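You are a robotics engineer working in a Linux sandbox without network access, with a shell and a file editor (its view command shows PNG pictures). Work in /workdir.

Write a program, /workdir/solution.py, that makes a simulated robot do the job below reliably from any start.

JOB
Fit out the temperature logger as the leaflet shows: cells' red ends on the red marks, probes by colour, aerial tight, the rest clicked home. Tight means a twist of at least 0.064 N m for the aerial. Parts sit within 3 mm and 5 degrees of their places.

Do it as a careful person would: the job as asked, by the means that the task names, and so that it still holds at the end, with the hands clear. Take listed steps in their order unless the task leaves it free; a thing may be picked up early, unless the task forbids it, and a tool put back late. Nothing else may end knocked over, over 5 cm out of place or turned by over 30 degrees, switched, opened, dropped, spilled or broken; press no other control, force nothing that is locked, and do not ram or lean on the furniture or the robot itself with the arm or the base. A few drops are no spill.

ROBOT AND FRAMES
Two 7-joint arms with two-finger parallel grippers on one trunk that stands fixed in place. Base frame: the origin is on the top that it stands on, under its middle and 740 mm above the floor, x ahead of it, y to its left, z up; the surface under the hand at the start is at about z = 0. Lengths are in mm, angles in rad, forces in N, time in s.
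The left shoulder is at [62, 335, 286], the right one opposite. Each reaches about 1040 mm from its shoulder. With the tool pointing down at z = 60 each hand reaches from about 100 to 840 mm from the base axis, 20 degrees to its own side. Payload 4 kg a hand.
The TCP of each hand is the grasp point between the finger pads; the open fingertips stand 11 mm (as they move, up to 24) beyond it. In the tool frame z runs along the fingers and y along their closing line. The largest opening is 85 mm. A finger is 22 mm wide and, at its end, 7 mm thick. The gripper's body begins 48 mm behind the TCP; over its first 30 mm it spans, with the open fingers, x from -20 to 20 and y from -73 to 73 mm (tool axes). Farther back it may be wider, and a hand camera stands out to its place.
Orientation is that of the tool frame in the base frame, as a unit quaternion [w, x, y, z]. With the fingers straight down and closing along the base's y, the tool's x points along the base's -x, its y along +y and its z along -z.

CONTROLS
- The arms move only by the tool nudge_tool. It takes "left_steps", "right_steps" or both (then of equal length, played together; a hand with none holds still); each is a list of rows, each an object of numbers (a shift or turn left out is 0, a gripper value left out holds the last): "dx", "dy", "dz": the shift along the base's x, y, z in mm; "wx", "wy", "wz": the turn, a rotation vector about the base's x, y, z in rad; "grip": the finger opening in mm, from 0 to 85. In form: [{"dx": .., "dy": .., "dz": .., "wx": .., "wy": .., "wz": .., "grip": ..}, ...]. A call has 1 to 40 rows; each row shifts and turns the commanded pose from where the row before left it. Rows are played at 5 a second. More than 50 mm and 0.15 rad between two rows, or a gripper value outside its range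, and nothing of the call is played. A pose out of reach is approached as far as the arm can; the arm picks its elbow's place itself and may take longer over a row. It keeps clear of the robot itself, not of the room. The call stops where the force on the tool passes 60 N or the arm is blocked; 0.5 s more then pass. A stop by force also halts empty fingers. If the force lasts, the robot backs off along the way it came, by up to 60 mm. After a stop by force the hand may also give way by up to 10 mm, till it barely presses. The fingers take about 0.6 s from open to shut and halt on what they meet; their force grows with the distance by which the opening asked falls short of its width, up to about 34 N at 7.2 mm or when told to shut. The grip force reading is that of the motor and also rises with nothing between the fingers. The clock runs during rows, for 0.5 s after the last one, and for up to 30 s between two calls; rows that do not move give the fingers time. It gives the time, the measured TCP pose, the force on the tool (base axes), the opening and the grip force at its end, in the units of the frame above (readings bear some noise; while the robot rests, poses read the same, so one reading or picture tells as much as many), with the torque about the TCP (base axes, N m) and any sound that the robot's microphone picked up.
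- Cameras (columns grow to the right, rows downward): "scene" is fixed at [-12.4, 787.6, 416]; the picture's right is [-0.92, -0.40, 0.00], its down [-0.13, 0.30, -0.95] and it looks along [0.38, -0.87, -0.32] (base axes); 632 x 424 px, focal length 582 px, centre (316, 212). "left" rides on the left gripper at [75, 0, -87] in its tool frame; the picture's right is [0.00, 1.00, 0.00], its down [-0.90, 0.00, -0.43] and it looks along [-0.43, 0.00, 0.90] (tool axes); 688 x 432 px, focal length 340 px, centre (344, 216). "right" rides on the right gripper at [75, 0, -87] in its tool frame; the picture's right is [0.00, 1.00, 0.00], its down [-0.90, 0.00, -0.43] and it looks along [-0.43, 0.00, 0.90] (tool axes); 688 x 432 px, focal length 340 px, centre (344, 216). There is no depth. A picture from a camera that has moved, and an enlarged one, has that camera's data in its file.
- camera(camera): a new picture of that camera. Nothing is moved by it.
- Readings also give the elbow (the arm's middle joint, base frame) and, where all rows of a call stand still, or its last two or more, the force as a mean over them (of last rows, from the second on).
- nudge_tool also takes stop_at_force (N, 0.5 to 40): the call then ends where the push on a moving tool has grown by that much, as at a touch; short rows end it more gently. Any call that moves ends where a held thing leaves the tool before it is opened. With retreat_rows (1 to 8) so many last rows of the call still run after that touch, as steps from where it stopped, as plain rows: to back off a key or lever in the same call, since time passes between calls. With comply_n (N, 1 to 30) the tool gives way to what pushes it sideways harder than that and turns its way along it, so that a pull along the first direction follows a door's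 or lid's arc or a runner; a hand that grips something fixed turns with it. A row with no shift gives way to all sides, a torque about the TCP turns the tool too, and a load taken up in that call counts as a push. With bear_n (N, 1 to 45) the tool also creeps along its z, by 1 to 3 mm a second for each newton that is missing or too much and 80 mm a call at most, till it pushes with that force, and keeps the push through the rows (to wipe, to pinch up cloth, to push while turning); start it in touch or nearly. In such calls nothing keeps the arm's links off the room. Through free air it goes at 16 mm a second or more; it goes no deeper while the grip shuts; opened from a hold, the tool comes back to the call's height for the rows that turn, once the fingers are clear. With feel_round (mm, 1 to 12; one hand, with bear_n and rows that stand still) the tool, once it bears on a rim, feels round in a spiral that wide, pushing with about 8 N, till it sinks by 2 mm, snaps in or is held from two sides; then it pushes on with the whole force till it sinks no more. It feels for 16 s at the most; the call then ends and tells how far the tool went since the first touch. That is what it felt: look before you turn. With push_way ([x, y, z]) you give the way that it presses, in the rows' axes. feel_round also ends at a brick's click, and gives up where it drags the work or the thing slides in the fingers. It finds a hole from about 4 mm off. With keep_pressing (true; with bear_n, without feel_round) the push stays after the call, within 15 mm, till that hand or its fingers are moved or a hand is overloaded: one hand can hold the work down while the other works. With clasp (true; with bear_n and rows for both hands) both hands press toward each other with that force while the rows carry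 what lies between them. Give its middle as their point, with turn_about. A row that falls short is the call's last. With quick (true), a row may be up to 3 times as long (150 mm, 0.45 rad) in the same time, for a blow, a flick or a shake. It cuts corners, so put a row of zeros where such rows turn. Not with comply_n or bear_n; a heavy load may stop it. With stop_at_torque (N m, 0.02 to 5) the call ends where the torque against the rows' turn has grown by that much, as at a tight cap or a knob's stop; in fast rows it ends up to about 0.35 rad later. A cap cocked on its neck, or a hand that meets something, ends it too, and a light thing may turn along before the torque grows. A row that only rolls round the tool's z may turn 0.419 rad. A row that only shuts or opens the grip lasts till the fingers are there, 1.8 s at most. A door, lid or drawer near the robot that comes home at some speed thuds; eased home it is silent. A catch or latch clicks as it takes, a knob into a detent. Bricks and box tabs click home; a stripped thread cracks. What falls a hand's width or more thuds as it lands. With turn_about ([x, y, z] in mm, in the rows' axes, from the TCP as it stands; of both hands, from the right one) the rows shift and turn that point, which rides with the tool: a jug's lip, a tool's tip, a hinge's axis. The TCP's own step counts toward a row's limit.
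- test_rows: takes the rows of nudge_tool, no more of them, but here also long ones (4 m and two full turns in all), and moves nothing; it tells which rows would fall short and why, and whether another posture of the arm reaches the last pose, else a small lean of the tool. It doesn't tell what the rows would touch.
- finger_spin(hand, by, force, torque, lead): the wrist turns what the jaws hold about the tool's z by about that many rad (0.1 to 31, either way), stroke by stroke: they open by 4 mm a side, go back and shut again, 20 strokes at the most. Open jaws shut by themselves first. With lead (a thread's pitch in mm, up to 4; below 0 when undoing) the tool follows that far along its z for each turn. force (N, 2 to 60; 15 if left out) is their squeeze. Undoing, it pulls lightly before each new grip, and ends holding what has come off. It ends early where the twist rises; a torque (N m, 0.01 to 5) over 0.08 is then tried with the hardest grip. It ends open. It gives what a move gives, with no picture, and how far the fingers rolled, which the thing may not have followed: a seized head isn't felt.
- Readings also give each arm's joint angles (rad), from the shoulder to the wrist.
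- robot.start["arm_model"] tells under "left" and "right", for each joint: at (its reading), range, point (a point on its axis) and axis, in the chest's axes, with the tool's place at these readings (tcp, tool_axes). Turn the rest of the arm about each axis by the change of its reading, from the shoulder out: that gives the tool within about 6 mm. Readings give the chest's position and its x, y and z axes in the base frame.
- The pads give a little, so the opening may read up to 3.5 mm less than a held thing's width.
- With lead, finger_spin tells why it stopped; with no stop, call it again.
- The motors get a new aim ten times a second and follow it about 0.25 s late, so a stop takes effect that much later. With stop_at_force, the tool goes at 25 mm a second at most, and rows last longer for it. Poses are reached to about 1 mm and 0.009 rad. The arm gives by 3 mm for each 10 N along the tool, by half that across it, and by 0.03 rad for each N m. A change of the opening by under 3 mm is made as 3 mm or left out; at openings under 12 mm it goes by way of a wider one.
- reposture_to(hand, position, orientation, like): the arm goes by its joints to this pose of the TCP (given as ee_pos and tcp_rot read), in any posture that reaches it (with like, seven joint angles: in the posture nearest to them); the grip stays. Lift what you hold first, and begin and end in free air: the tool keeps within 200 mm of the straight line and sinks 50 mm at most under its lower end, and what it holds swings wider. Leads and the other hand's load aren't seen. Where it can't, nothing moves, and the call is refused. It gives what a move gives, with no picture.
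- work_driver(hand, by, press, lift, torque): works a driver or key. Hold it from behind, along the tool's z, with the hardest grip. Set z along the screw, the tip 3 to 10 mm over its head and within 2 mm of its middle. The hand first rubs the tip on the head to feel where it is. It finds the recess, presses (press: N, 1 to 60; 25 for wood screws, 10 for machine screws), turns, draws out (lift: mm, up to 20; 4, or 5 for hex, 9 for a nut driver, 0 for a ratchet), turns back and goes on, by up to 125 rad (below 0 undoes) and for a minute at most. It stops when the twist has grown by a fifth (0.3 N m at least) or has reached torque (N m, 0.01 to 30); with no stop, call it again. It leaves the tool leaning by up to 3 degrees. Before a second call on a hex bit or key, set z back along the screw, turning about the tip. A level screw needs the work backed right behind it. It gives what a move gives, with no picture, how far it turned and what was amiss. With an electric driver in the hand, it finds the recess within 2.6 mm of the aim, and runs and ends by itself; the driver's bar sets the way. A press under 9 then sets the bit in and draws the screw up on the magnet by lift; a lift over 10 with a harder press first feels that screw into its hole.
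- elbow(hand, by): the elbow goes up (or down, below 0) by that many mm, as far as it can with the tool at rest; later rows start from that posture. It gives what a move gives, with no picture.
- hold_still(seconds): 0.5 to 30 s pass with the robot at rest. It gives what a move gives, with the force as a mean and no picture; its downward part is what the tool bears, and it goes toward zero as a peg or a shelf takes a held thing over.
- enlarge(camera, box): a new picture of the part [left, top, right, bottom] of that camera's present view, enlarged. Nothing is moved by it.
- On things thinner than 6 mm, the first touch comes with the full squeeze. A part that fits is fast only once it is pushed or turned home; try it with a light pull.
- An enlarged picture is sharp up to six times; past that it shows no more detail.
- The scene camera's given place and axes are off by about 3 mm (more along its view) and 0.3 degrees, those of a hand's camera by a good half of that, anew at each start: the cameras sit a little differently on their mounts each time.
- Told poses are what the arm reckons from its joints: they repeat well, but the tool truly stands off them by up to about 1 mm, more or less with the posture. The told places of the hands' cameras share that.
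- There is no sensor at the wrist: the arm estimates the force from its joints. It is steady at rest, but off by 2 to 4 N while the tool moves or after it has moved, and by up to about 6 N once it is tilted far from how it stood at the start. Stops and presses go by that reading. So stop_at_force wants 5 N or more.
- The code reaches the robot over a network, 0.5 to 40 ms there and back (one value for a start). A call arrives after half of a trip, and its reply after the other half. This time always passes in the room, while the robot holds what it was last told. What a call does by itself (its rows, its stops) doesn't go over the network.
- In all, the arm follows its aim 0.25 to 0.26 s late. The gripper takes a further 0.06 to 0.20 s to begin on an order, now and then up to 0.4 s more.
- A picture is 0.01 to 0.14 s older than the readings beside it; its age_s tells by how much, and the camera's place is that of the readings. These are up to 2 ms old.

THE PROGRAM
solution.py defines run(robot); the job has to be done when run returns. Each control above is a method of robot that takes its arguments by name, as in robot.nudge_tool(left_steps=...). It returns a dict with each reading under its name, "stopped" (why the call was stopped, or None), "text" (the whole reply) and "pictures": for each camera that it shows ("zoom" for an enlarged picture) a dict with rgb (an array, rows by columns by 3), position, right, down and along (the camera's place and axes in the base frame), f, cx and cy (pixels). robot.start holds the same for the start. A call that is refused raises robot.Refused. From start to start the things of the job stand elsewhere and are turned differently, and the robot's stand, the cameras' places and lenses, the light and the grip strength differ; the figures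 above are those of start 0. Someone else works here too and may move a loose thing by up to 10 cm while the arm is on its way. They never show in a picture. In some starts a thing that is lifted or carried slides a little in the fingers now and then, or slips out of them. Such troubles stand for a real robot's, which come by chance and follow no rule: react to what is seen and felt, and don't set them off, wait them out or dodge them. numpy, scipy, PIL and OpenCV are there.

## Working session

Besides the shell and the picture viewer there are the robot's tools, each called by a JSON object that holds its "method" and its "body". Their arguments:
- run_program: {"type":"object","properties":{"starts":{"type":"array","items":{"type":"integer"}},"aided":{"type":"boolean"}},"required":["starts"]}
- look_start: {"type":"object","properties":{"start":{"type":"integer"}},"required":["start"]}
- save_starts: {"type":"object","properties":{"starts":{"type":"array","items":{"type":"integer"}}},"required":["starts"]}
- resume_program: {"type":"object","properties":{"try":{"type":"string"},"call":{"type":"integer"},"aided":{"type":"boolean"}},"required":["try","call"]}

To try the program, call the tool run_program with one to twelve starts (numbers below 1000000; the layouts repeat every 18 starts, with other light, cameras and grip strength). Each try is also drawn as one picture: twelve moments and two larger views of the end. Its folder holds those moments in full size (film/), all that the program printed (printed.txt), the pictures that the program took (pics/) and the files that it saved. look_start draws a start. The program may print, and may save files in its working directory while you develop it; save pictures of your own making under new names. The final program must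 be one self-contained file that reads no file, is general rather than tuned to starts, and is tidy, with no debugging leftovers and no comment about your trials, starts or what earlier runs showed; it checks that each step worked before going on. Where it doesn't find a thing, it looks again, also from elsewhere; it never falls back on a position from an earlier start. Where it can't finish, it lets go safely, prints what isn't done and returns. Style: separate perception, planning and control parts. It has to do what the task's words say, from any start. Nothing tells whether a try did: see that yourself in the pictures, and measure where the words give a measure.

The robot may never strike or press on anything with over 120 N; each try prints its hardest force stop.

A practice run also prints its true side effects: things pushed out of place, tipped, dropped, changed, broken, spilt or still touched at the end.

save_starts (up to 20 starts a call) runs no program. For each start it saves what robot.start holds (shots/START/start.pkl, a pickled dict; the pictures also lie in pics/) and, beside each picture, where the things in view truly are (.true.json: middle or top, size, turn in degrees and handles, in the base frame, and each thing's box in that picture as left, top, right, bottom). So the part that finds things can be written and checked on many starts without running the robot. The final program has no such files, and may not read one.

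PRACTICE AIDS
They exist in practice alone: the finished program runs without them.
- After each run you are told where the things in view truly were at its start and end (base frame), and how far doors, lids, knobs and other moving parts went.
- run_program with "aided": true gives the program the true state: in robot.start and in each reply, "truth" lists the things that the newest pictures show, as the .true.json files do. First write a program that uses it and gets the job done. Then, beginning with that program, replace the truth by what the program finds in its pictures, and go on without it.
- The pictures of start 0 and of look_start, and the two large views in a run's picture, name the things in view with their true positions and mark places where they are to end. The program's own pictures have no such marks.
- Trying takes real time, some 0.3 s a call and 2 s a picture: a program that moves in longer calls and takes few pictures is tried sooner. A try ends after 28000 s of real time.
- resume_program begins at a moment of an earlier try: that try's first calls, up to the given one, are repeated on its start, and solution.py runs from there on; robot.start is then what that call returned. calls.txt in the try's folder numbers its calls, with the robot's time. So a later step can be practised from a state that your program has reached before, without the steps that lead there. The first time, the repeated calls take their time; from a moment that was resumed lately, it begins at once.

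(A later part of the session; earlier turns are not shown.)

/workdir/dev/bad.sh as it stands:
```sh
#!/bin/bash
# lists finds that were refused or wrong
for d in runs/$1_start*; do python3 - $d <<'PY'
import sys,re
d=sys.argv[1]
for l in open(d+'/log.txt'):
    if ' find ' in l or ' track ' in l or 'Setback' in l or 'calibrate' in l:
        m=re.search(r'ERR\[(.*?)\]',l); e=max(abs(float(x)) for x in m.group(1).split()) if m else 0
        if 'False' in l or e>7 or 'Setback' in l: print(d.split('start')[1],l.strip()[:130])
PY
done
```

```bash
cd /workdir && dev/sum.sh 021; dev/bad.sh 021 | head -50; grep -n "aerial" runs/021_start87/log.txt | head -30
```

```text
82 354:memory stick(57,34) touch11.4; 356:felt[2.0, 0.8, 0.9] clicks1; spin-17.98/1.80; spinT0.73/0.10; 446:purple probe(0,0) touch12.9; 448:felt[0.3, 0.1, 0.8] clicks1; 599:red probe(11,11) touch12.9; 601:felt[0.9, 1.6, 1.3] clicks1
83 307:memory stick(56,34) cost3.07; 381:aerial(0,0) touch9.5; 383:felt[2.2, -0.1, 5.7] clicks0; spin-17.98/5.62; spinT1.20/5.92; 426:purple probe(0,0) touch13.4; 428:felt[-0.1, -0.4, 0.8] clicks1; 470:green probe(0,0) touch11.5; 472:felt[0.1, -0.6, 0.8] clicks1; 560:red probe(11,11) touch12.2; 562:felt[0.1, -1.1, -0.1] clicks1
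84 250:miss track display 0.21; 250:Setback: the display is no longer where it was.; 365:memory stick(58,34) cost3.62; 390:memory stick(58,34) touch9.1; 392:felt[1.8, 1.5, 2.7] clicks0; 394:memory stick(58,34) noclick2.6; 396:felt[3.0, 0.5, 1.8] clicks0; 416:pressed memory stick [ 2.   0.8 -5.2] ; spin-17.98/1.30; spinT0.72/2.30; 555:green probe(0,0) touch9.6; 557:felt[-0.0, -0.1, 0.0] clicks1; 602:yellow probe(0,0) touch11.9; 604:felt[0.0, -0.1, -0.0] clicks1
86 290:memory stick(28,56) cost4.19; 294:miss track memory stick 0.07; 294:Setback: the memory stick is no longer where it was.; 305:miss find memory stick 0.04; 358:memory stick(56,34) cost4.01; 409:aerial(0,0) cost3.02; spin-16.06/4.22; spinT2.62/3.62; 478:purple probe(0,0) touch12.5; 480:felt[-0.3, -0.1, 0.6] clicks1; 527:green probe(0,0) touch10.8; 529:felt[0.1, 0.5, 0.6] clicks1; 558:no way right True 
87 186:Setback: there is no room to take hold of the cover.; 195:Setback: there is no room to take hold of the cover.; 204:Setback: there is no room to take hold of the cover.; 213:Setback: there is no room to take hold of the cover.; 222:Setback: there is no room to take hold of the cover.; 231:Setback: there is no room to take hold of the cover.; 332:memory stick(34,34) cost3.22; 390:memory stick(56,34) touch13.5; 392:felt[-2.3, -4.7, 1.3] clicks1; 403:misfit memory stick 0.70 0.98 0.05 True ; 442:aerial(0,0) touch6.9; 444:felt[0.8, -3.0, -2.7] clicks0; 450:aerial(0,0) SLID; spin-0.00/-0.55; 471:miss find aerial 0.11; 480:miss find aerial 0.19; 498:miss find aerial 0.24; 529:miss find aerial 0.39; 547:miss find aerial 0.31; 547:Setback: the aerial is not to be seen.; 565:miss find aerial 0.40; 574:miss find aerial 0.43; 575:no way right True ; 597:miss find aerial 0.16; 620:no way left False ; 622:no way left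 False ; 624:no way left False ; 624:Setback: the left arm has no way to its goal.; 630:no way left False ; 632:no way left False ; 634:no way left False ; 634:Setback: the left arm has no way to its goal.; 640:no way left False ; 642:no way left False ; 644:no way left False ; 644:Setback: the left arm has no way to its goal.; 650:no way left False ; 652:no way left False ; 654:no way left False ; 654:Setback: the left arm has no way to its goal.; 657:no way left False ; 659:no way left False ; 661:no way left False ; 661:Setback: the left arm has no way to its goal.; 664:no way left False ; 666:no way left False ; 668:no way left False ; 668:Setback: the left arm has no way to its goal.; 674:no way left False ; 676:no way left False ; 678:no way left False ; 678:Setback: the left arm has no way to its goal.; 684:no way left False ; 686:no way left False ; 688:no way left False ; 688:Setback: the left arm has no way to its goal.; 691:no way left False ; 693:no way left False ; 695:no way left False ; 695:Setback: the left arm has no way to its goal.; 698:no way left False ; 700:no way left False ; 702:no way left False ; 702:Setback: the left arm has no way to its goal.; 704:Not fitted: aerial, purple probe, green probe, yellow probe, red probe
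89 308:memory stick(56,34) cost3.18; spin-14.84/1.80; spinT3.82/6.90; 479:green probe(0,0) touch10.1; 481:felt[-0.1, 0.2, 0.3] clicks1; 597:miss track display 0.26
83 [60 101s] find first cell [335.8 311.3  15.4] tilt90 0.50 True <6v> ERR[ 0.8 -0.7 -7.6] #5
84 [60 103s] find second cell [285.2 428.   14.9] tilt69 0.37 True <6v> ERR[ 3.2  6.  -8.1] #6
84 [250 396s] track display [ 317.3 -100.6   21.7] tilt0 0.21 False <1v> ERR[-0.7 -0.6 -0.3] #53
84 [250] Setback: the display is no longer where it was.
86 [294 486s] track memory stick [ 409.  -322.2   10.5] tilt90 0.07 False <1v> ERR[-38.  -57.2   0.5] #52
86 [294] Setback: the memory stick is no longer where it was.
86 [305 495s] find memory stick [ 443.2 -263.4   20.6] tilt180 0.04 False <3v> ERR[-3.8  1.6 10.6] #53
87 [59 104s] find first cell [277.4 340.5  14.9] tilt90 0.46 True <6v> ERR[-0.6  0.5 -8.1] #5
87 [186] Setback: there is no room to take hold of the cover.
87 [195] Setback: there is no room to take hold of the cover.
87 [204] Setback: there is no room to take hold of the cover.
87 [213] Setback: there is no room to take hold of the cover.
87 [222] Setback: there is no room to take hold of the cover.
87 [231] Setback: there is no room to take hold of the cover.
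87 [471 782s] find aerial [108.    8.3  40.7] tilt19 0.11 False <3v> ERR[ 186.  -103.7   33.7] #83
87 [480 792s] find aerial [ 60.4 -10.2  34.6] tilt0 0.19 False <3v> ERR[ 138.4 -122.2   27.6] #84
87 [489 804s] find aerial [344.8  38.9  67.4] tilt90 0.45 True <3v> ERR[422.8 -73.1  60.4] #85
87 [498 813s] find aerial [364.7  -6.9   2.6] tilt90 0.24 False <3v> ERR[ 442.7 -118.9   -4.4] #86
87 [518 837s] find aerial [ 384.8 -216.6   14.2] tilt90 0.46 True <6v> ERR[ 462.8 -328.6    7.2] #93
87 [529 855s] find aerial [ 380.  -189.5   13.7] tilt90 0.39 False <3v> ERR[ 458.  -301.5    6.7] #94
87 [547 877s] find aerial [111.3 322.2   2.8] tilt90 0.31 False <6v> ERR[189.3 210.2  -4.2] #101
87 [547] Setback: the aerial is not to be seen.
87 [556 893s] find aerial [ 377.4 -179.8   16.4] tilt90 0.49 True <3v> ERR[ 455.4 -291.8    9.4] #107
87 [565 904s] find aerial [ 388.7 -230.3   14.1] tilt90 0.40 False <3v> ERR[ 466.7 -342.3    7.1] #108
87 [574 916s] find aerial [ 400.2 -227.     3.3] tilt90 0.43 False <3v> ERR[ 478.2 -339.    -3.7] #114
87 [597 948s] find aerial [69.2 -6.3  7.2] tilt90 0.16 False <6v> ERR[ 147.2 -118.3    0.2] #121
87 [617 974s] find aerial [112.  317.5   2.3] tilt92 0.34 True <6v> ERR[190.  205.5  -4.7] #128
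87 [624] Setback: the left arm has no way to its goal.
87 [634] Setback: the left arm has no way to its goal.
87 [644] Setback: the left arm has no way to its goal.
87 [654] Setback: the left arm has no way to its goal.
87 [661] Setback: the left arm has no way to its goal.
87 [668] Setback: the left arm has no way to its goal.
87 [678] Setback: the left arm has no way to its goal.
87 [688] Setback: the left arm has no way to its goal.
87 [695] Setback: the left arm has no way to its goal.
87 [702] Setback: the left arm has no way to its goal.
89 [59 98s] find first cell [344.5 391.5  13.9] tilt90 0.56 True <6v> ERR[ 0.5  0.5 -9.1] #5
89 [597 1010s] track display [221.2  84.5  39.9] tilt0 0.26 False <3v> ERR[ 0.2 -1.5 -0.1] #100
21:[68 142s] find aerial [ 325.7 -262.5   53.9] tilt0 0.78 True <3v> ERR[ 0.7 -0.5  0.9] #21
139:[415 688s] find aerial [ 325.6 -262.4   54.9] tilt0 0.74 True <3v> ERR[ 0.6 -0.4  1.9] #73
143:[415 688s] misfit aerial 337.91 -27.68 0.00 False 
144:[415 688s] move aerial right w17 cost 2.35 (0.00,0.00) lean 0,0 gaps 29,29 to [156.1  30.1  40. ] 
145:[419 703s] track aerial [ 325.1 -262.4   54.9] tilt0 0.84 True <1v> ERR[ 0.1 -0.4  1.9] #77
146:[425 716s] pick at aerial [ 0.9 -0.3  0.3]r[ 0.1 -0.3 -0.1] [-2.5, -0.3, 0.0] 
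148:[432 724s] in hand aerial firm [-1.1  1.  -1. ] ry-0.0 0.24 ERR[ 3.4 -2.4 21.8] slid [-1.2  1.3  1.9] ry-0.0 0.27 ERR[ 3.7 -2.2 18.8]  #78
155:[450 758s] in hand aerial firm [-0.1  0.  -0.1] ry-0.0 0.08 ERR[ 8.3 -7.9 22.7] slid [0.1 1.8 6.1] ry0.0 0.15 ERR[ 9.4 -6.5 16.4] SLID #80
162:[471 782s] find aerial [108.    8.3  40.7] tilt19 0.11 False <3v> ERR[ 186.  -103.7   33.7] #83
163:[480 792s] find aerial [ 60.4 -10.2  34.6] tilt0 0.19 False <3v> ERR[ 138.4 -122.2   27.6] #84
164:[489 804s] find aerial [344.8  38.9  67.4] tilt90 0.45 True <3v> ERR[422.8 -73.1  60.4] #85
165:[498 813s] find aerial [364.7  -6.9   2.6] tilt90 0.24 False <3v> ERR[ 442.7 -118.9   -4.4] #86
172:[518 837s] find aerial [ 384.8 -216.6   14.2] tilt90 0.46 True <6v> ERR[ 462.8 -328.6    7.2] #93
173:[529 855s] find aerial [ 380.  -189.5   13.7] tilt90 0.39 False <3v> ERR[ 458.  -301.5    6.7] #94
180:[547 877s] find aerial [111.3 322.2   2.8] tilt90 0.31 False <6v> ERR[189.3 210.2  -4.2] #101
181:[547] Setback: the aerial is not to be seen.
187:[556 893s] find aerial [ 377.4 -179.8   16.4] tilt90 0.49 True <3v> ERR[ 455.4 -291.8    9.4] #107
188:[565 904s] find aerial [ 388.7 -230.3   14.1] tilt90 0.40 False <3v> ERR[ 466.7 -342.3    7.1] #108
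194:[574 916s] find aerial [ 400.2 -227.     3.3] tilt90 0.43 False <3v> ERR[ 478.2 -339.    -3.7] #114
204:[597 948s] find aerial [69.2 -6.3  7.2] tilt90 0.16 False <6v> ERR[ 147.2 -118.3    0.2] #121
211:[617 974s] find aerial [112.  317.5   2.3] tilt92 0.34 True <6v> ERR[190.  205.5  -4.7] #128
282:[704] Not fitted: aerial, purple probe, green probe, yellow probe, red probe.
```

View /workdir/runs/021_start87/film.png

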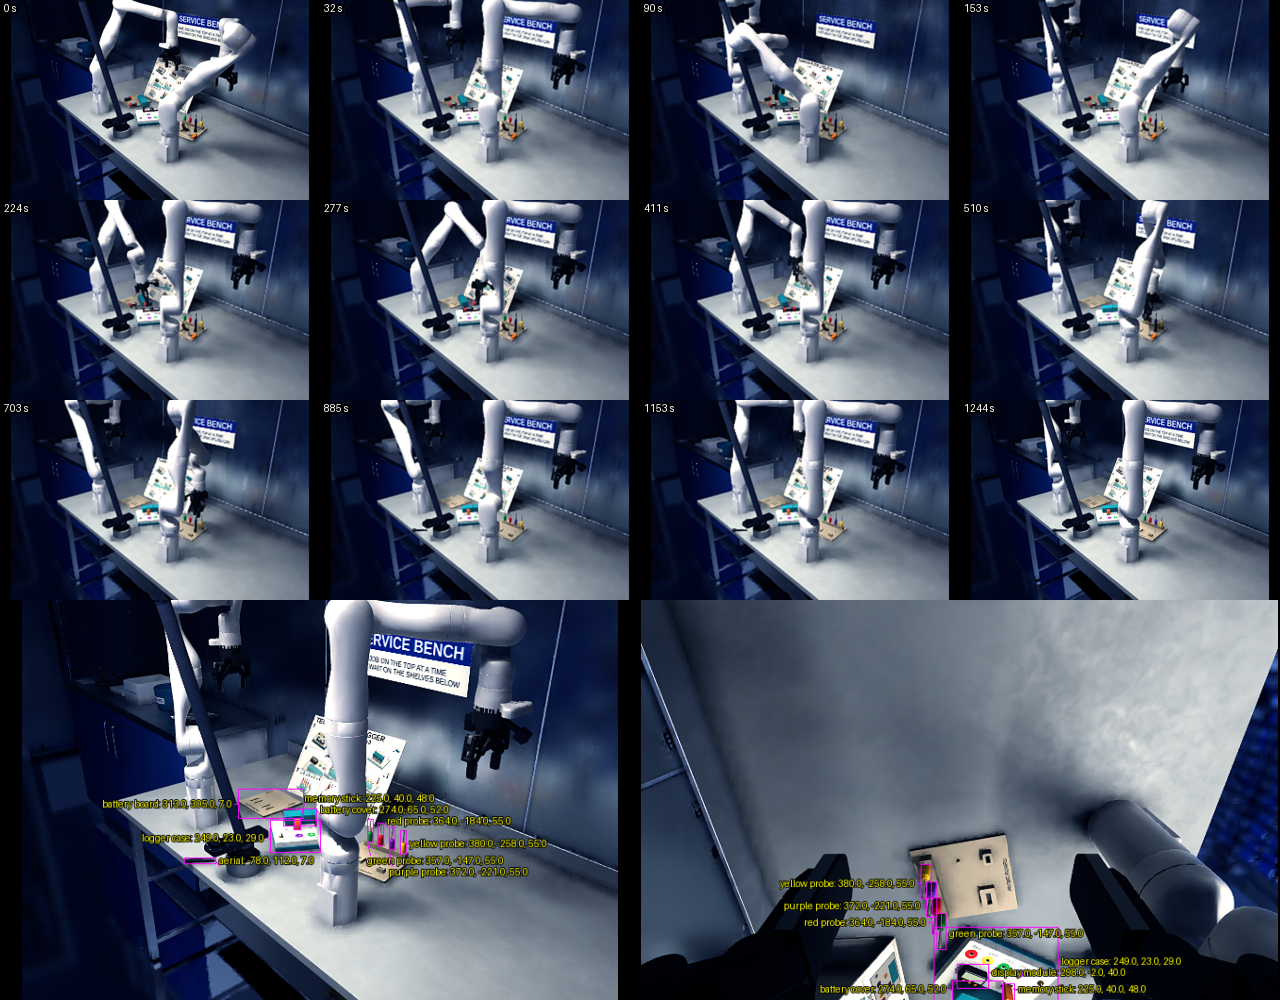

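```bash
cd /workdir && sed -n 139,164p runs/021_start87/log.txt | cut -c1-330; sed -n 420,462p runs/021_start87/trace.txt | cut -c1-260; ls runs/021_start87/o07[7-9]* runs/021_start87/o08[0-2]*
```

```text
[415 688s] find aerial [ 325.6 -262.4   54.9] tilt0 0.74 True <3v> ERR[ 0.6 -0.4  1.9] #73
[415 688s] track purple probe [ 372.2 -221.    57.2] tilt0 0.51 True <3v> ERR[ 0.2 -0.   2.2] #74
[415 688s] track yellow probe [ 379.8 -258.2   57.1] tilt0 0.54 True <3v> ERR[-0.2 -0.2  2.1] #75
[415 688s] track probe board [ 311.3 -213.6   13.3] tilt0 0.48 True <3v> ERR[0.3 0.4] #76
[415 688s] misfit aerial 337.91 -27.68 0.00 False 
[415 688s] move aerial right w17 cost 2.35 (0.00,0.00) lean 0,0 gaps 29,29 to [156.1  30.1  40. ] 
[419 703s] track aerial [ 325.1 -262.4   54.9] tilt0 0.84 True <1v> ERR[ 0.1 -0.4  1.9] #77
[425 716s] pick at aerial [ 0.9 -0.3  0.3]r[ 0.1 -0.3 -0.1] [-2.5, -0.3, 0.0] 
[426 717s] gripped 15.20 17 
[432 724s] in hand aerial firm [-1.1  1.  -1. ] ry-0.0 0.24 ERR[ 3.4 -2.4 21.8] slid [-1.2  1.3  1.9] ry-0.0 0.27 ERR[ 3.7 -2.2 18.8]  #78
[432 724s] track case [250.5  22.1  28.4] tilt0 0.40 True <2v> ERR[ 0.4 -2.6] #79
[432 724s] aim [-0.8 -0.5  0.3]r[ 0.  -0.3 -0. ] 
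[442 736s] touch [-0.2 -3.   6.9] [-1.2, 0.8, -0.5] 
[443 753s] reply nudge_tool None None {'the right tool went since the first touch': [0.3, -0.1, -9.2]} 
[443 753s] bore [156.3  25.9  76.1]r[ 63.7 167.8  -0.7] [-5.3, -0.8, 7.2] 
[444 754s] felt [ 0.8 -3.  -2.7] [-4.7, -0.8, 5.9] 0 
[450 758s] in hand aerial firm [-0.1  0.  -0.1] ry-0.0 0.08 ERR[ 8.3 -7.9 22.7] slid [0.1 1.8 6.1] ry0.0 0.15 ERR[ 9.4 -6.5 16.4] SLID #80
[450 758s] track case [250.3  22.   28.4] tilt0 0.34 True <2v> ERR[ 0.3 -2.7] #81
[450 758s] aim [-0.8 -0.6  0.4]r[ 0.  -0.3 -0. ] 
[457 768s] touch [ 0.  -0.4 -0.6] [-1.4, 0.0, 0.4] 
[460 772s] reply finger_spin None the jaws are shut, and hold nothing {'fingers rolled': 0.0, 'strokes': 0} 
[460 772s] spin the jaws are shut, and hold nothing 0.00 -0.55 0.00 
[471 782s] track case [249.8  22.7  28.3] tilt0 0.61 True <3v> ERR[-0.2 -2.1] #82
[471 782s] find aerial [108.    8.3  40.7] tilt19 0.11 False <3v> ERR[ 186.  -103.7   33.7] #83
[480 792s] find aerial [ 60.4 -10.2  34.6] tilt0 0.19 False <3v> ERR[ 138.4 -122.2   27.6] #84
[489 804s] find aerial [344.8  38.9  67.4] tilt90 0.45 True <3v> ERR[422.8 -73.1  60.4] #85
420 704.1 nudge_tool right 3 [-0.4 -0.2 -0.4]   -> [325.7, -262.2, 135.8] F [-2.6, 0.1, 0.1] T [0.04, -0.51, 0.22] gap 28.8  
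421 705.2 nudge_tool right 3 [-0.6 -0.2 -0.3]   -> [324.7, -263.1, 134.6] F [-0.8, 1.7, -0.1] T [-0.17, -0.28, 0.21] gap 28.8  
422 706.4 nudge_tool right 3 [0.4 0.7 0.9]   -> [324.8, -261.5, 135.9] F [0.1, -0.4, -2.0] T [0.13, -0.29, 0.16] gap 28.8  
423 707.5 nudge_tool right 3 [ 0.3 -0.9 -0.4]   -> [325.0, -262.9, 135.8] F [-1.6, 0.8, -0.8] T [-0.05, -0.44, 0.1] gap 28.8  
424 714.8 nudge_tool right 34 [  0.1   0.5 -82.4]  {'stop_at_force': 7.0} -> [325.3, -263.1, 53.3] F [-1.4, -0.3, 0.1] T [0.11, -0.44, 0.26] gap 28.8  
425 715.7 nudge_tool right 2 [-0.2  0.7 -1.9]  {'stop_at_force': 7.0} -> [324.1, -262.4, 51.1] F [-2.5, -0.3, 0.0] T [0.17, -0.68, 0.28] gap 28.8  
426 717.1 nudge_tool right 3 [0 0 0] [0.0]  -> [324.6, -262.0, 51.1] F [-3.1, 0.0, -1.1] T [0.07, -0.79, 0.2] gap 15.2  
427 718.8 nudge_tool right 6 [ 0.  0. 22.]   -> [325.3, -262.6, 72.8] F [-2.7, -1.9, -0.2] T [0.21, -0.7, -0.11] gap 11.2  
428 718.8 test_rows right 14 [-169.2  292.6   30.2]  
429 720.2 nudge_tool right 4 [ 0.  0. 29.]   -> [325.0, -262.3, 102.1] F [-0.1, 0.0, -2.3] T [-0.18, -0.19, -0.19] gap 11.2  
430 723.6 nudge_tool right 14 [-168.9  292.3    0.9]   -> [156.5, 30.1, 103.0] F [-2.0, -2.6, -1.3] T [0.23, -0.78, -0.12] gap 11.2  
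431 723.6 camera right    
432 723.6 enlarge right    {'box': [149, 140, 541, 386]}
433 725.7 nudge_tool right 4 [-0.1 -1.  -8.3]   -> [156.1, 29.8, 95.2] F [-0.4, -1.2, 1.3] T [0.04, -0.5, 0.18] gap 11.2  
434 726.9 nudge_tool right 3 [ 0.3 -0.7 -0.5]   -> [155.8, 28.5, 95.1] F [-2.5, -0.5, 2.2] T [0.18, -0.43, 0.18] gap 11.2  
435 728.0 nudge_tool right 3 [ 0.6  0.6 -5.9]   -> [155.9, 29.9, 94.2] F [-3.6, -1.4, 13.1] T [-0.08, -0.49, 0.13] gap 11.2  
436 729.1 nudge_tool right 3 [ 0.5 -0.8 -5. ]   -> [155.4, 32.0, 92.7] F [-4.4, -2.1, 19.8] T [0.31, -0.28, 0.13] gap 11.2  
437 730.2 nudge_tool right 3 [ 1.  -2.9 -3.5]   -> [155.9, 31.6, 90.9] F [-6.2, 4.3, 22.7] T [-0.03, -0.19, 0.15] gap 11.5  
438 731.4 nudge_tool right 3 [ 0.5 -2.5 -1.7]   -> [156.3, 30.5, 90.1] F [-6.6, 6.7, 22.6] T [-0.03, -0.4, 0.14] gap 11.5  
439 732.5 nudge_tool right 3 [ 0.1 -1.4 -0.9]   -> [158.0, 27.4, 86.2] F [-5.0, 3.2, 18.5] T [0.09, -0.51, 0.09] gap 11.5  
440 733.6 nudge_tool right 3 [-1.6  1.7  3. ]   -> [157.9, 26.9, 86.0] F [-1.1, 2.0, 11.7] T [0.09, -0.42, 0.15] gap 11.5  
441 734.7 nudge_tool right 3 [-1.5  2.2  3.2]   -> [156.9, 26.9, 86.0] F [2.1, 1.8, 4.2] T [-0.04, -0.24, 0.11] gap 11.5  
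442 735.8 nudge_tool right 5 [-0.5  2.2 -7.3]  {'stop_at_force': 5} -> [156.2, 26.1, 85.6] F [-1.2, 0.8, -0.5] T [-0.05, -0.34, 0.13] gap 11.5  stopped in row 3 (right hand): the force on the tool changed by as much as was asked; the 
443 752.9 nudge_tool right 3 [0 0 0]  {'bear_n': 8, 'push_way': [0, 0, -1], 'feel_round': 3} -> [156.3, 25.9, 76.1] F [-5.3, -0.8, 7.2] T [-0.23, -0.23, -0.08] gap 12.0  
444 754.0 nudge_tool right 3 [0.  0.  1.6]   -> [157.2, 26.1, 76.0] F [-4.7, -0.8, 5.9] T [-0.05, -0.48, -0.13] gap 12.0  
445 755.8 nudge_tool right 6 [ 0.  0. 20.]   -> [157.7, 25.9, 94.4] F [0.1, 0.0, -1.9] T [0.02, -0.22, -0.14] gap 12.0  
446 755.8 test_rows right 3 [-1.6  4.1  8.6]  
447 757.1 nudge_tool right 3 [0.  0.  7.4]   -> [158.3, 26.1, 102.1] F [-1.7, -2.1, -1.6] T [0.28, -0.52, -0.07] gap 12.0  
448 758.2 nudge_tool right 3 [-2.2  3.9  0.9]   -> [155.8, 29.6, 102.8] F [-1.5, 0.6, 0.8] T [0.08, -0.5, -0.03] gap 12.0  
449 758.2 camera right    
450 758.2 enlarge right    {'box': [150, 141, 541, 387]}
451 760.2 nudge_tool right 4 [ 0.5 -0.6 -8.1]   -> [156.5, 29.0, 94.7] F [-2.2, -0.3, 2.4] T [0.09, -0.37, 0.17] gap 12.0  
452 761.5 nudge_tool right 3 [-0.2  0.  -5.5]   -> [156.4, 29.2, 88.7] F [-1.4, 0.2, -0.2] T [0.1, -0.36, 0.22] gap 12.0  
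453 762.6 nudge_tool right 3 [-0.1 -0.2  0.5]   -> [156.6, 29.0, 89.9] F [-2.2, 1.2, -2.0] T [-0.02, -0.43, 0.1] gap 12.0  
454 763.8 nudge_tool right 3 [-0.3  0.  -0.7]   -> [155.7, 28.1, 89.5] F [-1.1, -0.3, -1.1] T [0.16, -0.22, 0.07] gap 12.0  
455 764.9 nudge_tool right 3 [ 0.6  0.9 -0.3]   -> [156.4, 29.6, 88.6] F [-1.8, 0.9, -0.6] T [-0.03, -0.35, 0.05] gap 11.5  
456 766.0 nudge_tool right 3 [-0.1 -0.6  0.6]   -> [156.3, 29.5, 89.7] F [-1.6, 1.2, -0.9] T [-0.16, -0.28, -0.03] gap 11.5  
457 767.7 nudge_tool right 6 [ -0.   -0.5 -11. ]  {'stop_at_force': 5} -> [156.3, 28.6, 78.1] F [-1.4, 0.0, 0.4] T [-0.11, -0.4, 0.17] gap 11.5  
458 769.3 nudge_tool right 3 [0 0 0] [25.0]  -> [156.4, 28.6, 78.1] F [-1.1, -0.1, 0.1] T [-0.09, -0.34, 0.17] gap 24.8  
459 770.2 nudge_tool right 2 [0. 0. 0.]  {'stop_at_force': 5} -> [156.4, 28.6, 78.1] F [-1.1, -0.1, 0.0] T [-0.08, -0.35, 0.16] gap 24.8  
460 772.5 finger_spin right    {'by': 31, 'force': 20, 'torque': 0.12, 'lead': 1.0} -> [156.4, 28.6, 78.1] F [-1.2, 0.0, 0.0] T [-0.08, -0.36, 0.15] gap 0.0  the jaws are shut, and hold nothing
461 774.0 nudge_tool right 3 [0 0 0] [29.0]  -> [156.4, 28.6, 78.1] F [-1.2, 0.0, 0.0] T [-0.07, -0.36, 0.15] gap 28.8  
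462 774.0 test_rows right 8 [-48.1 -84.  138. ]  
runs/021_start87/o077_track_aerial.jpg
runs/021_start87/o078_hand_aerial.jpg
runs/021_start87/o079_track_case.jpg
runs/021_start87/o080_hand_aerial.jpg
runs/021_start87/o081_track_case.jpg
runs/021_start87/o082_track_case.jpg
```

```bash
cd /workdir && cat src/b_models.py
```

```text
# =====================================================================================
# Models
# =====================================================================================

PLAIN, PRINT, DARK, WHITE, BEIGE, SCREEN, RED, ORANGE, YELLOW, GREEN, TEAL, PURPLE = range(12)
NOTHING = -1


class Solid:
    """A convex body of one colour. A very thin one stands for a printed mark.

    A glossy face loses its colour when it is seen at less than the glancing angle.
    """

    def __init__(self, colour, corners, glancing=0.0):
        hull = ConvexHull(corners)
        self.colour, self.glancing = colour, glancing
        self.corners = hull.points[hull.vertices]
        self.centre = (self.corners.min(0) + self.corners.max(0)) / 2
        self.radius = np.linalg.norm(self.corners - self.centre, axis=1).max()
        self.triangles = hull.points[hull.simplices]
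        self.planes, self.face_of = np.unique(hull.equations.round(5) + 0.0, axis=0,
                                              return_inverse=True)
        pairs = [(i, k, j) for i, others in enumerate(hull.neighbors) for k, j in enumerate(others)
                 if self.face_of[i] < self.face_of[j]]
        self.edges = np.array([np.delete(self.triangles[i], k, axis=0) for i, k, _ in pairs])
        self.edge_faces = np.array([self.face_of[[i, j]] for i, _, j in pairs])

    def heights(self, points):
        """How far points lie above the plane of each face."""
        return points @ self.planes[:, :3].T + self.planes[:, 3]

    def cast(self, origins, directions):
        """How far each ray goes before it enters the solid; infinite where it misses."""
        slope = directions @ self.planes[:, :3].T
        slope[np.abs(slope) < 1e-9] = 1e-9
        reach = -self.heights(origins) / slope
        enter = np.where(slope < 0, reach, 0).max(1)
        return np.where(enter < np.where(slope > 0, reach, np.inf).min(1), enter, np.inf)

    def skin(self, spacing):
        """Points spread evenly over the surface, with their normals and the area of each."""
        a, b, c = self.triangles.transpose(1, 0, 2)
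        areas = np.cumsum(np.linalg.norm(np.cross(b - a, c - a), axis=1) / 2)
        count = max(10, int(areas[-1] / spacing ** 2))
        steps = np.arange(count) + 0.5
        which = np.searchsorted(areas, steps * areas[-1] / count)
        u, v = np.outer((0.7548777, 0.5698403), steps)[..., None] % 1
        u, v = np.where(u + v > 1, (1 - u, 1 - v), (u, v))
        points = a[which] + u * (b - a)[which] + v * (c - a)[which]
        return points, self.planes[self.face_of[which], :3], np.full(count, areas[-1] / count)

    def wires(self, spacing):
        """Points along all edges."""
        return np.concatenate([np.linspace(a, b, 2 + int(np.linalg.norm(b - a) / spacing))
                               for a, b in self.edges])

    def outline(self, eye, spacing):
        """Points on the outline as seen from the eye, and the direction of the edge at each."""
        facing = self.heights(eye)[self.edge_faces] > self.glancing * np.linalg.norm(eye - self.centre)
        starts, ends = self.edges[facing[:, 0] != facing[:, 1]].transpose(1, 0, 2)
        seen = np.linalg.norm(np.cross(ends - starts, unit(starts - eye)), axis=1)
        if not len(seen):
            return np.empty((0, 3)), np.empty((0, 3))
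        total = np.cumsum(seen)
        marks = np.arange(spacing / 2, total[-1], spacing)
        which = np.searchsorted(total, marks)
        share = ((total[which] - marks) / seen[which])[:, None]
        return ends[which] + share * (starts - ends)[which], unit(ends - starts)[which]


def block(colour, size, centre, bevel=0.0, glancing=0.0):
    corners = [np.multiply(signs, np.divide(size, 2) - bevel * (1 - keep))
               for signs in itertools.product((-1, 1), repeat=3) for keep in np.eye(3)]
    return Solid(colour, np.add(corners, centre), glancing)


def slab(colour, size, centre, radius):
    """A block whose upright edges are rounded."""
    width, depth, height = np.divide(size, 2) - (radius, radius, 0)
    arc = [(width + radius * math.cos(a), depth + radius * math.sin(a), height)
           for a in np.linspace(0, math.pi / 2, 4)]
    return Solid(colour, [np.multiply(signs, point) + centre for point in arc
                          for signs in itertools.product((-1, 1), repeat=3)])


def turned(colour, profile, x=0.0, y=0.0, sides=24):
    """A solid of revolution about an upright axis; the profile lists radius and height."""
    angles = (np.arange(sides) + 0.5) * math.tau / sides
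    grow = 1 + (math.pi / sides) ** 2 / 3
    return Solid(colour, [(x + grow * r * math.cos(a), y + grow * r * math.sin(a), z)
                          for r, z in profile for a in angles])


def patch(colour, width, depth, x, y, z):
    return block(colour, (width, depth, 0.04), (x, y, z + 0.02))


def spot(colour, diameter, x, y, z):
    return turned(colour, [(diameter / 2, z), (diameter / 2, z + 0.04)], x, y)


class Shape:
    """Solids that move as one."""

    def __init__(self, solids):
        self.solids = solids
        self.corners = np.concatenate([solid.corners for solid in solids])
        self.centre = (self.corners.min(0) + self.corners.max(0)) / 2
        self.radius = np.linalg.norm(self.corners - self.centre, axis=1).max()

    def cast(self, origins, directions):
        """The distance and the colour of what each ray meets first."""
        origins = np.broadcast_to(origins, directions.shape)
        reach, colour = np.full(len(directions), np.inf), np.full(len(directions), NOTHING)
        close = np.flatnonzero(passes_near(self, origins, directions))
        for solid in self.solids if len(close) else ():
            rays = close[passes_near(solid, origins[close], directions[close])]
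            if len(rays):
                hit = solid.cast(origins[rays], directions[rays])
                first = hit < reach[rays]
                reach[rays[first]], colour[rays[first]] = hit[first], solid.colour
        return reach, colour

    def holds(self, points, margin=0.0):
        """Which points lie inside, or within the margin."""
        return np.any([solid.heights(points).max(1) < margin for solid in self.solids], axis=0)

    def cloud(self):
        """Surface points, close enough for checks on room."""
        step = max(3.0, self.radius / 20)
        return thinned(np.concatenate([solid.wires(step) for solid in self.solids]
                                      + [solid.skin(1.5 * step)[0] for solid in self.solids]), step / 3)


def passes_near(body, origins, directions):
    offset = body.centre - origins
    along = np.einsum("ij,ij->i", offset, directions)
    return np.einsum("ij,ij->i", offset, offset) - along ** 2 < body.radius ** 2


def thinned(points, spacing):
    return points[np.unique((points / spacing).round(), axis=0, return_index=True)[1]]


def tip_reach(gap):
    """How far the fingertips stand beyond the TCP."""
    return math.sqrt(57.1 ** 2 - (gap / 2 - 5.6) ** 2) - 32.9


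def link(half_width, radius, start, end):
    """A bar of the finger linkage between two (y, z) points."""
    ring = [(radius * math.cos(a), radius * math.sin(a)) for a in np.arange(8) * math.tau / 8]
    return Solid(DARK, [(x, y + dy, z + dz) for x in (-half_width, half_width)
                        for y, z in (start, end) for dy, dz in ring])


HAND_BODY = Shape([
    block(DARK, (40, 84, 52), (0, 0, -74)), block(DARK, (24, 44, 38), (-45, 0, -102)),
    block(DARK, (30, 32, 32), (81, 0, -98)), block(DARK, (35, 32, 20), (52, 0, -115)),
    block(DARK, (52, 90, 35), (56, 0, -152)), turned(DARK, [(38, -100), (38, -145)], sides=12),
    turned(DARK, [(48, -145), (56, -300), (56, -360)], sides=12)])


@functools.cache
def fingers(gap):
    """Both fingers with their linkages, in the tool frame; the gap is a whole number."""
    tip, solids = tip_reach(gap), []
    for side in (-1, 1):
        face = side * gap / 2
        elbow = (face + side * 27, tip - 49)
        knuckle = (side * (57.5 + 0.1 * gap), -63.5 - 0.29 * gap)
        pad = [(x * width, face + side * y, tip - z) for x in (-1, 1) for y in (0, 7)
               for width, z in ((9.5, 0), (11, 1.5), (11, 37.5))]
        solids += [Solid(DARK, pad), block(DARK, (15, 5.5, 42), (0, face + side * 9.75, tip - 28)),
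                   link(19.5, 6.5, (face + side * 6.5, tip - 43), (side * 13, -78)),
                   link(13, 6, (face + side * 6.5, tip - 43), elbow),
                   link(13, 6, elbow, knuckle), link(13, 6, knuckle, (side * 30, -85))]
    return Shape(solids)


STAND = Shape([turned(PLAIN, [(58, 0), (58, 800)], 60, y, 12) for y in (-330, 330)]
              + [turned(PLAIN, [(54, 0), (54, 45), (45, 85)], sides=12),
                 block(PLAIN, (182, 62, 32), (-27, 0, 94)),
                 Solid(PLAIN, [(x + back, y, z) for x in (-20, 20) for y in (-20, 20)
                               for back, z in ((0, 100), (-150, 800))])])
WALL = Shape([block(PLAIN, (400, 1600, 800), (200, 0, 400))])
UNKNOWN = Shape([block(PLAIN, (500, 1200, 270), (550, 0, 135))])


@dataclass
class Handling:
    """How a part is held and fitted.

    grips: the axes along which the jaws can close on it, each with its width there.
    parks: the directions that may point down when it is laid on the bare table, the best first.
    depth: how far over its seat it can first meet the case.
    entry: how far over its seat it meets nothing if it is well aimed.
    force: the push that takes it home.  lean: the most that the hand may lean while it is fitted.
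    top: the point that the fingertips press on, and their opening for that.
    """
    grips: tuple
    parks: tuple
    depth: float
    entry: float
    force: float
    lean: float
    top: tuple


class Kind(Shape):
    """What a thing looks like and how it can lie.

    keys: groups of colours that it is first picked out by.  proof: the support that a sighting needs.
    downs: the directions, in its own frame, that point down when it rests.
    spins: how many turns about its z leave it looking the same.
    level: the height of its frame, for a thing that always stands flat on the table.
    """

    def __init__(self, solids, keys, proof, downs=(-Z,), spins=1, handling=None, level=None):
        super().__init__(solids)
        self.keys, self.proof, self.handling, self.level = keys, proof, handling, level
        self.downs = unit(downs)
        self.rests = [rot_between(down, -Z) for down in self.downs]
        self.twins = np.array([flat(0, 0, 0, k * math.tau / spins) for k in range(spins)])
        self.is_round = spins > 4

    def underside(self, pose):
        """Of the directions that can point down at rest, the one that does so most in the pose."""
        downs = np.concatenate([carry(twin, self.downs) for twin in self.twins])
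        return downs[(downs @ pose[2, :3]).argmin()]

    def unrolled(self, pose):
        """The pose with a round part's roll taken out."""
        if self.is_round:
            return pose @ flat(0, 0, 0, math.atan2(-pose[2, 1], -pose[2, 0]))
        return pose

    def levelled(self, pose):
        """The nearest pose in which the thing could rest on a level top."""
        pose = self.unrolled(pose)
        return turned_about(pose, rot_between(pose[:3, :3] @ self.underside(pose), -Z), self.centre)

    def slant(self, pose):
        """How far the thing is turned from that pose of rest."""
        return turn_between(self.levelled(pose), self.unrolled(pose))

    def nearest_twin(self, pose, like):
        """Of the poses that look the same as the first, the one turned least from the second."""
        relative = pose[:3, :3].T @ like[:3, :3]
        spin = math.atan2(relative[1, 0] - relative[0, 1], relative[0, 0] + relative[1, 1])
        step = 1e-6 if self.is_round else math.tau / len(self.twins)
        return pose @ flat(0, 0, 0, step * round(spin / step))

    def flecks(self):
        """Open surface points: their places, normals, areas and colours."""
        parts = []
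        for solid in self.solids:
            points, normals, areas = solid.skin(min(self.radius / 6, solid.radius / 2.5))
            keep = ~self.holds(points + 0.02 * normals) & (solid.colour != PLAIN)
            parts.append((points[keep], normals[keep], areas[keep],
                          np.full(keep.sum(), solid.colour)))
        return [np.concatenate(column) for column in zip(*parts)]


CASE_HEIGHT = 37.0
SOCKETS = {PURPLE: (30, 40), GREEN: (-8, 40), YELLOW: (-46, 40), RED: (-84, 40)}
DISPLAY_SLOT, STICK_SLOT, STUD, BAY_Y, BAY_XS = (-55, -5), (30, -5), (84, 40), -51, (28.5, -28.5)


def case_solids():
    solids = [slab(WHITE, (210.4, 150.4, 2.5), (0, -2, -1.25), 3),
              slab(PLAIN, (210, 150, CASE_HEIGHT - 2.5), (0, -2, -1.25 - CASE_HEIGHT / 2), 3),
              patch(DARK, 34.5, 16.5, *DISPLAY_SLOT, 0), patch(DARK, 22.3, 14.9, *STICK_SLOT, 0),
              turned(PLAIN, [(6.2, 0), (6.2, 3.3)], *STUD, 6), turned(PLAIN, [(3, 3), (3, 10.5)], *STUD)]
    solids += [spot(colour, 24.6, x, y, 0) for colour, (x, y) in SOCKETS.items()]
    solids += [block(DARK, (5.2, 24.7, 19), (x, BAY_Y, 9.5)) for x in (-57.1, 0, 57.1)]
    for x in BAY_XS:
        solids += [patch(DARK, 50.5, 21.6, x + 0.8, BAY_Y, 0), patch(RED, 13.5, 18.7, x + 17.6, BAY_Y, 0.04)]
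        solids += [block(DARK, (5.7, 3.3, 12), (x + dx, BAY_Y + dy, 6))
                   for dx in (-20, 20) for dy in (-15.2, 15.2)]
    return solids


def probe_kind(colour):
    return Kind([turned(PLAIN, [(2.4, -14), (3, -13.4), (3, 0)]),
                 turned(colour, [(7.4, 0), (7.9, 0.6), (7.9, 26.5), (3.4, 33.5)]),
                 turned(PLAIN, [(2.5, 33.5), (2.5, 71.3), (1.2, 72.8)])],
                [[colour]], 0.33, (-Z, X), 24, Handling(((Y, 15.8),), (X,), 15, 9, 22, 0.9, ((0, 0, 31), 9)))


CASE = Kind(case_solids(), [[PURPLE], [GREEN], [YELLOW]], 0.27, level=CASE_HEIGHT)
CELL = Kind([turned(DARK, [(12.4, -25), (13, -24.4), (13, 12.2)]),
             turned(RED, [(13, 12.2), (13, 23.8)]), turned(PLAIN, [(3.5, 23.8), (3.5, 25)])],
            [[RED]], 0.33, (X, -Z), 24, Handling(((Y, 26), (Z, 50)), (X,), 20, 12, 16, 0.45, ((-13, 0, 0), 0)))
COVER = Kind([block(TEAL, (128, 42, 32), (0, 0, 16), 0.8, 0.2), patch(PLAIN, 122, 36, 0, 0, -0.04)],
             [[TEAL]], 0.33, (-Z, Y, Z), 2, Handling(((Y, 42), (Z, 32)), (-Z,), 26, 22, 22, 0.3, ((0, 0, 32), 0)))
DISPLAY = Kind([block(DARK, (54, 34, 16), (0, 0, 8), 1.1), block(PLAIN, (24, 6, 8), (0, 0, -4)),
                patch(SCREEN, 46.5, 18.5, 0, 4.7, 16)]
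               + [spot(ORANGE, 6, x, -10.8, 16) for x in (-13.6, 0, 13.6)],
               [[DARK, SCREEN, ORANGE], [SCREEN]], 0.4,
               (-Z, (0, 0.55, -1), (0, -0.55, -1), Y, -Y, X, -X, Z), 1,
               Handling(((X, 54), (Y, 34)), ((0, 0.55, -1), (0, -0.55, -1), Y, -Y), 9, 8, 23, 0.7, ((0, 5, 16), 0)))
STICK = Kind([block(ORANGE, (19, 12, 34), (0, 0, 17), 0.9), block(PLAIN, (12, 4.5, 11), (0, 0, -5.5))],
             [[ORANGE]], 0.33, (Y, X, -Z, Z), 2, Handling(((X, 19), (Y, 12), (Z, 45)), (Y, X), 12, 8, 20, 0.9, ((0, 0, 34), 0)))
AERIAL = Kind([turned(DARK, [(8.5, 0), (8.5, 19), (5.7, 29.5)]),
               turned(DARK, [(5.7, 29.5), (4.4, 83), (3.2, 84.6), (1.2, 85)])],
              [[DARK]], 0.55, (-Z, X), 24, Handling(((Y, 17),), (-Z, X), 8, 6, 8, 0.05, ((0, 0, 15), 28)))
PROBES = {colour: probe_kind(colour) for colour in SOCKETS}
PROBE_BOARD = Kind([block(BEIGE, (169.5, 169.5, 10), (0, 0, 5)), slab(PLAIN, (144, 22, 16), (0, 58, 18), 3),
                    slab(PLAIN, (48, 28, 10), (-40, -35, 15), 3), patch(DARK, 26, 8, -40, -35, 20),
                    slab(PLAIN, (24, 16, 14), (50, -48, 17), 3), patch(DARK, 13.5, 6.5, 50, -48, 24)],
                   [[BEIGE]], 0.3, level=0)
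BATTERY_BOARD = Kind([block(BEIGE, (159.5, 169.5, 10), (0, 0, 5))], [[BEIGE]], 0.3, spins=2, level=0)
LEAFLET = Kind([Solid(PRINT, [(x, y + back, z) for x in (-210, 210) for back in (0, 0.5)
                              for y, z in ((-95.6, 0), (53.9, 266))])], [], 0.3, level=0)
SHADES = {
    CASE: [Solid(DARK, [(x * (105 + spread), y * (75 + spread) - 2, z) for x, y in ends
                        for spread, z in ((0, -3), (0, -CASE_HEIGHT), (8, -CASE_HEIGHT))])
           for ends in itertools.pairwise([(1, 1), (1, -1), (-1, -1), (-1, 1), (1, 1)])],
    LEAFLET: [Solid(DARK, [(x, y, z) for x in (-215, 215) for y, z in ((-95, 0), (54, 266), (140, 0))])]}


@dataclass(eq=False)
class Thing:
    """One thing on the table; its pose is None while it isn't known, and doubtful if it wants a look.

    A part also has a seat, the pose that it is to end in, in the case's frame. It is fast once it
    has been pushed or screwed home, and fitted once it has been seen in its seat after that.
    """
    name: str
    kind: Shape
    pose: np.ndarray = None
    last_place: np.ndarray = None
    doubtful: bool = True
    seat: np.ndarray = None
    fast: bool = False
    fitted: bool = False

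    @property
    def middle(self):
        return carry(self.pose, self.kind.centre)


def job_parts():
    """The parts in the leaflet's order."""
    cells = [Thing(f"{name} cell", CELL, seat=frame(rot(Y * math.pi / 2), (x, BAY_Y, 12)))
             for name, x in zip(("first", "second"), BAY_XS)]
    probes = [Thing(f"{name} probe", PROBES[colour], seat=flat(*SOCKETS[colour], -1))
              for name, colour in (("purple", PURPLE), ("green", GREEN), ("yellow", YELLOW), ("red", RED))]
    return [*cells, Thing("cover", COVER, seat=flat(0, BAY_Y, -1)),
            Thing("display", DISPLAY, seat=flat(*DISPLAY_SLOT, -1)),
            Thing("memory stick", STICK, seat=flat(*STICK_SLOT, -1)),
            Thing("aerial", AERIAL, seat=flat(*STUD, 2.5)), *probes]
```

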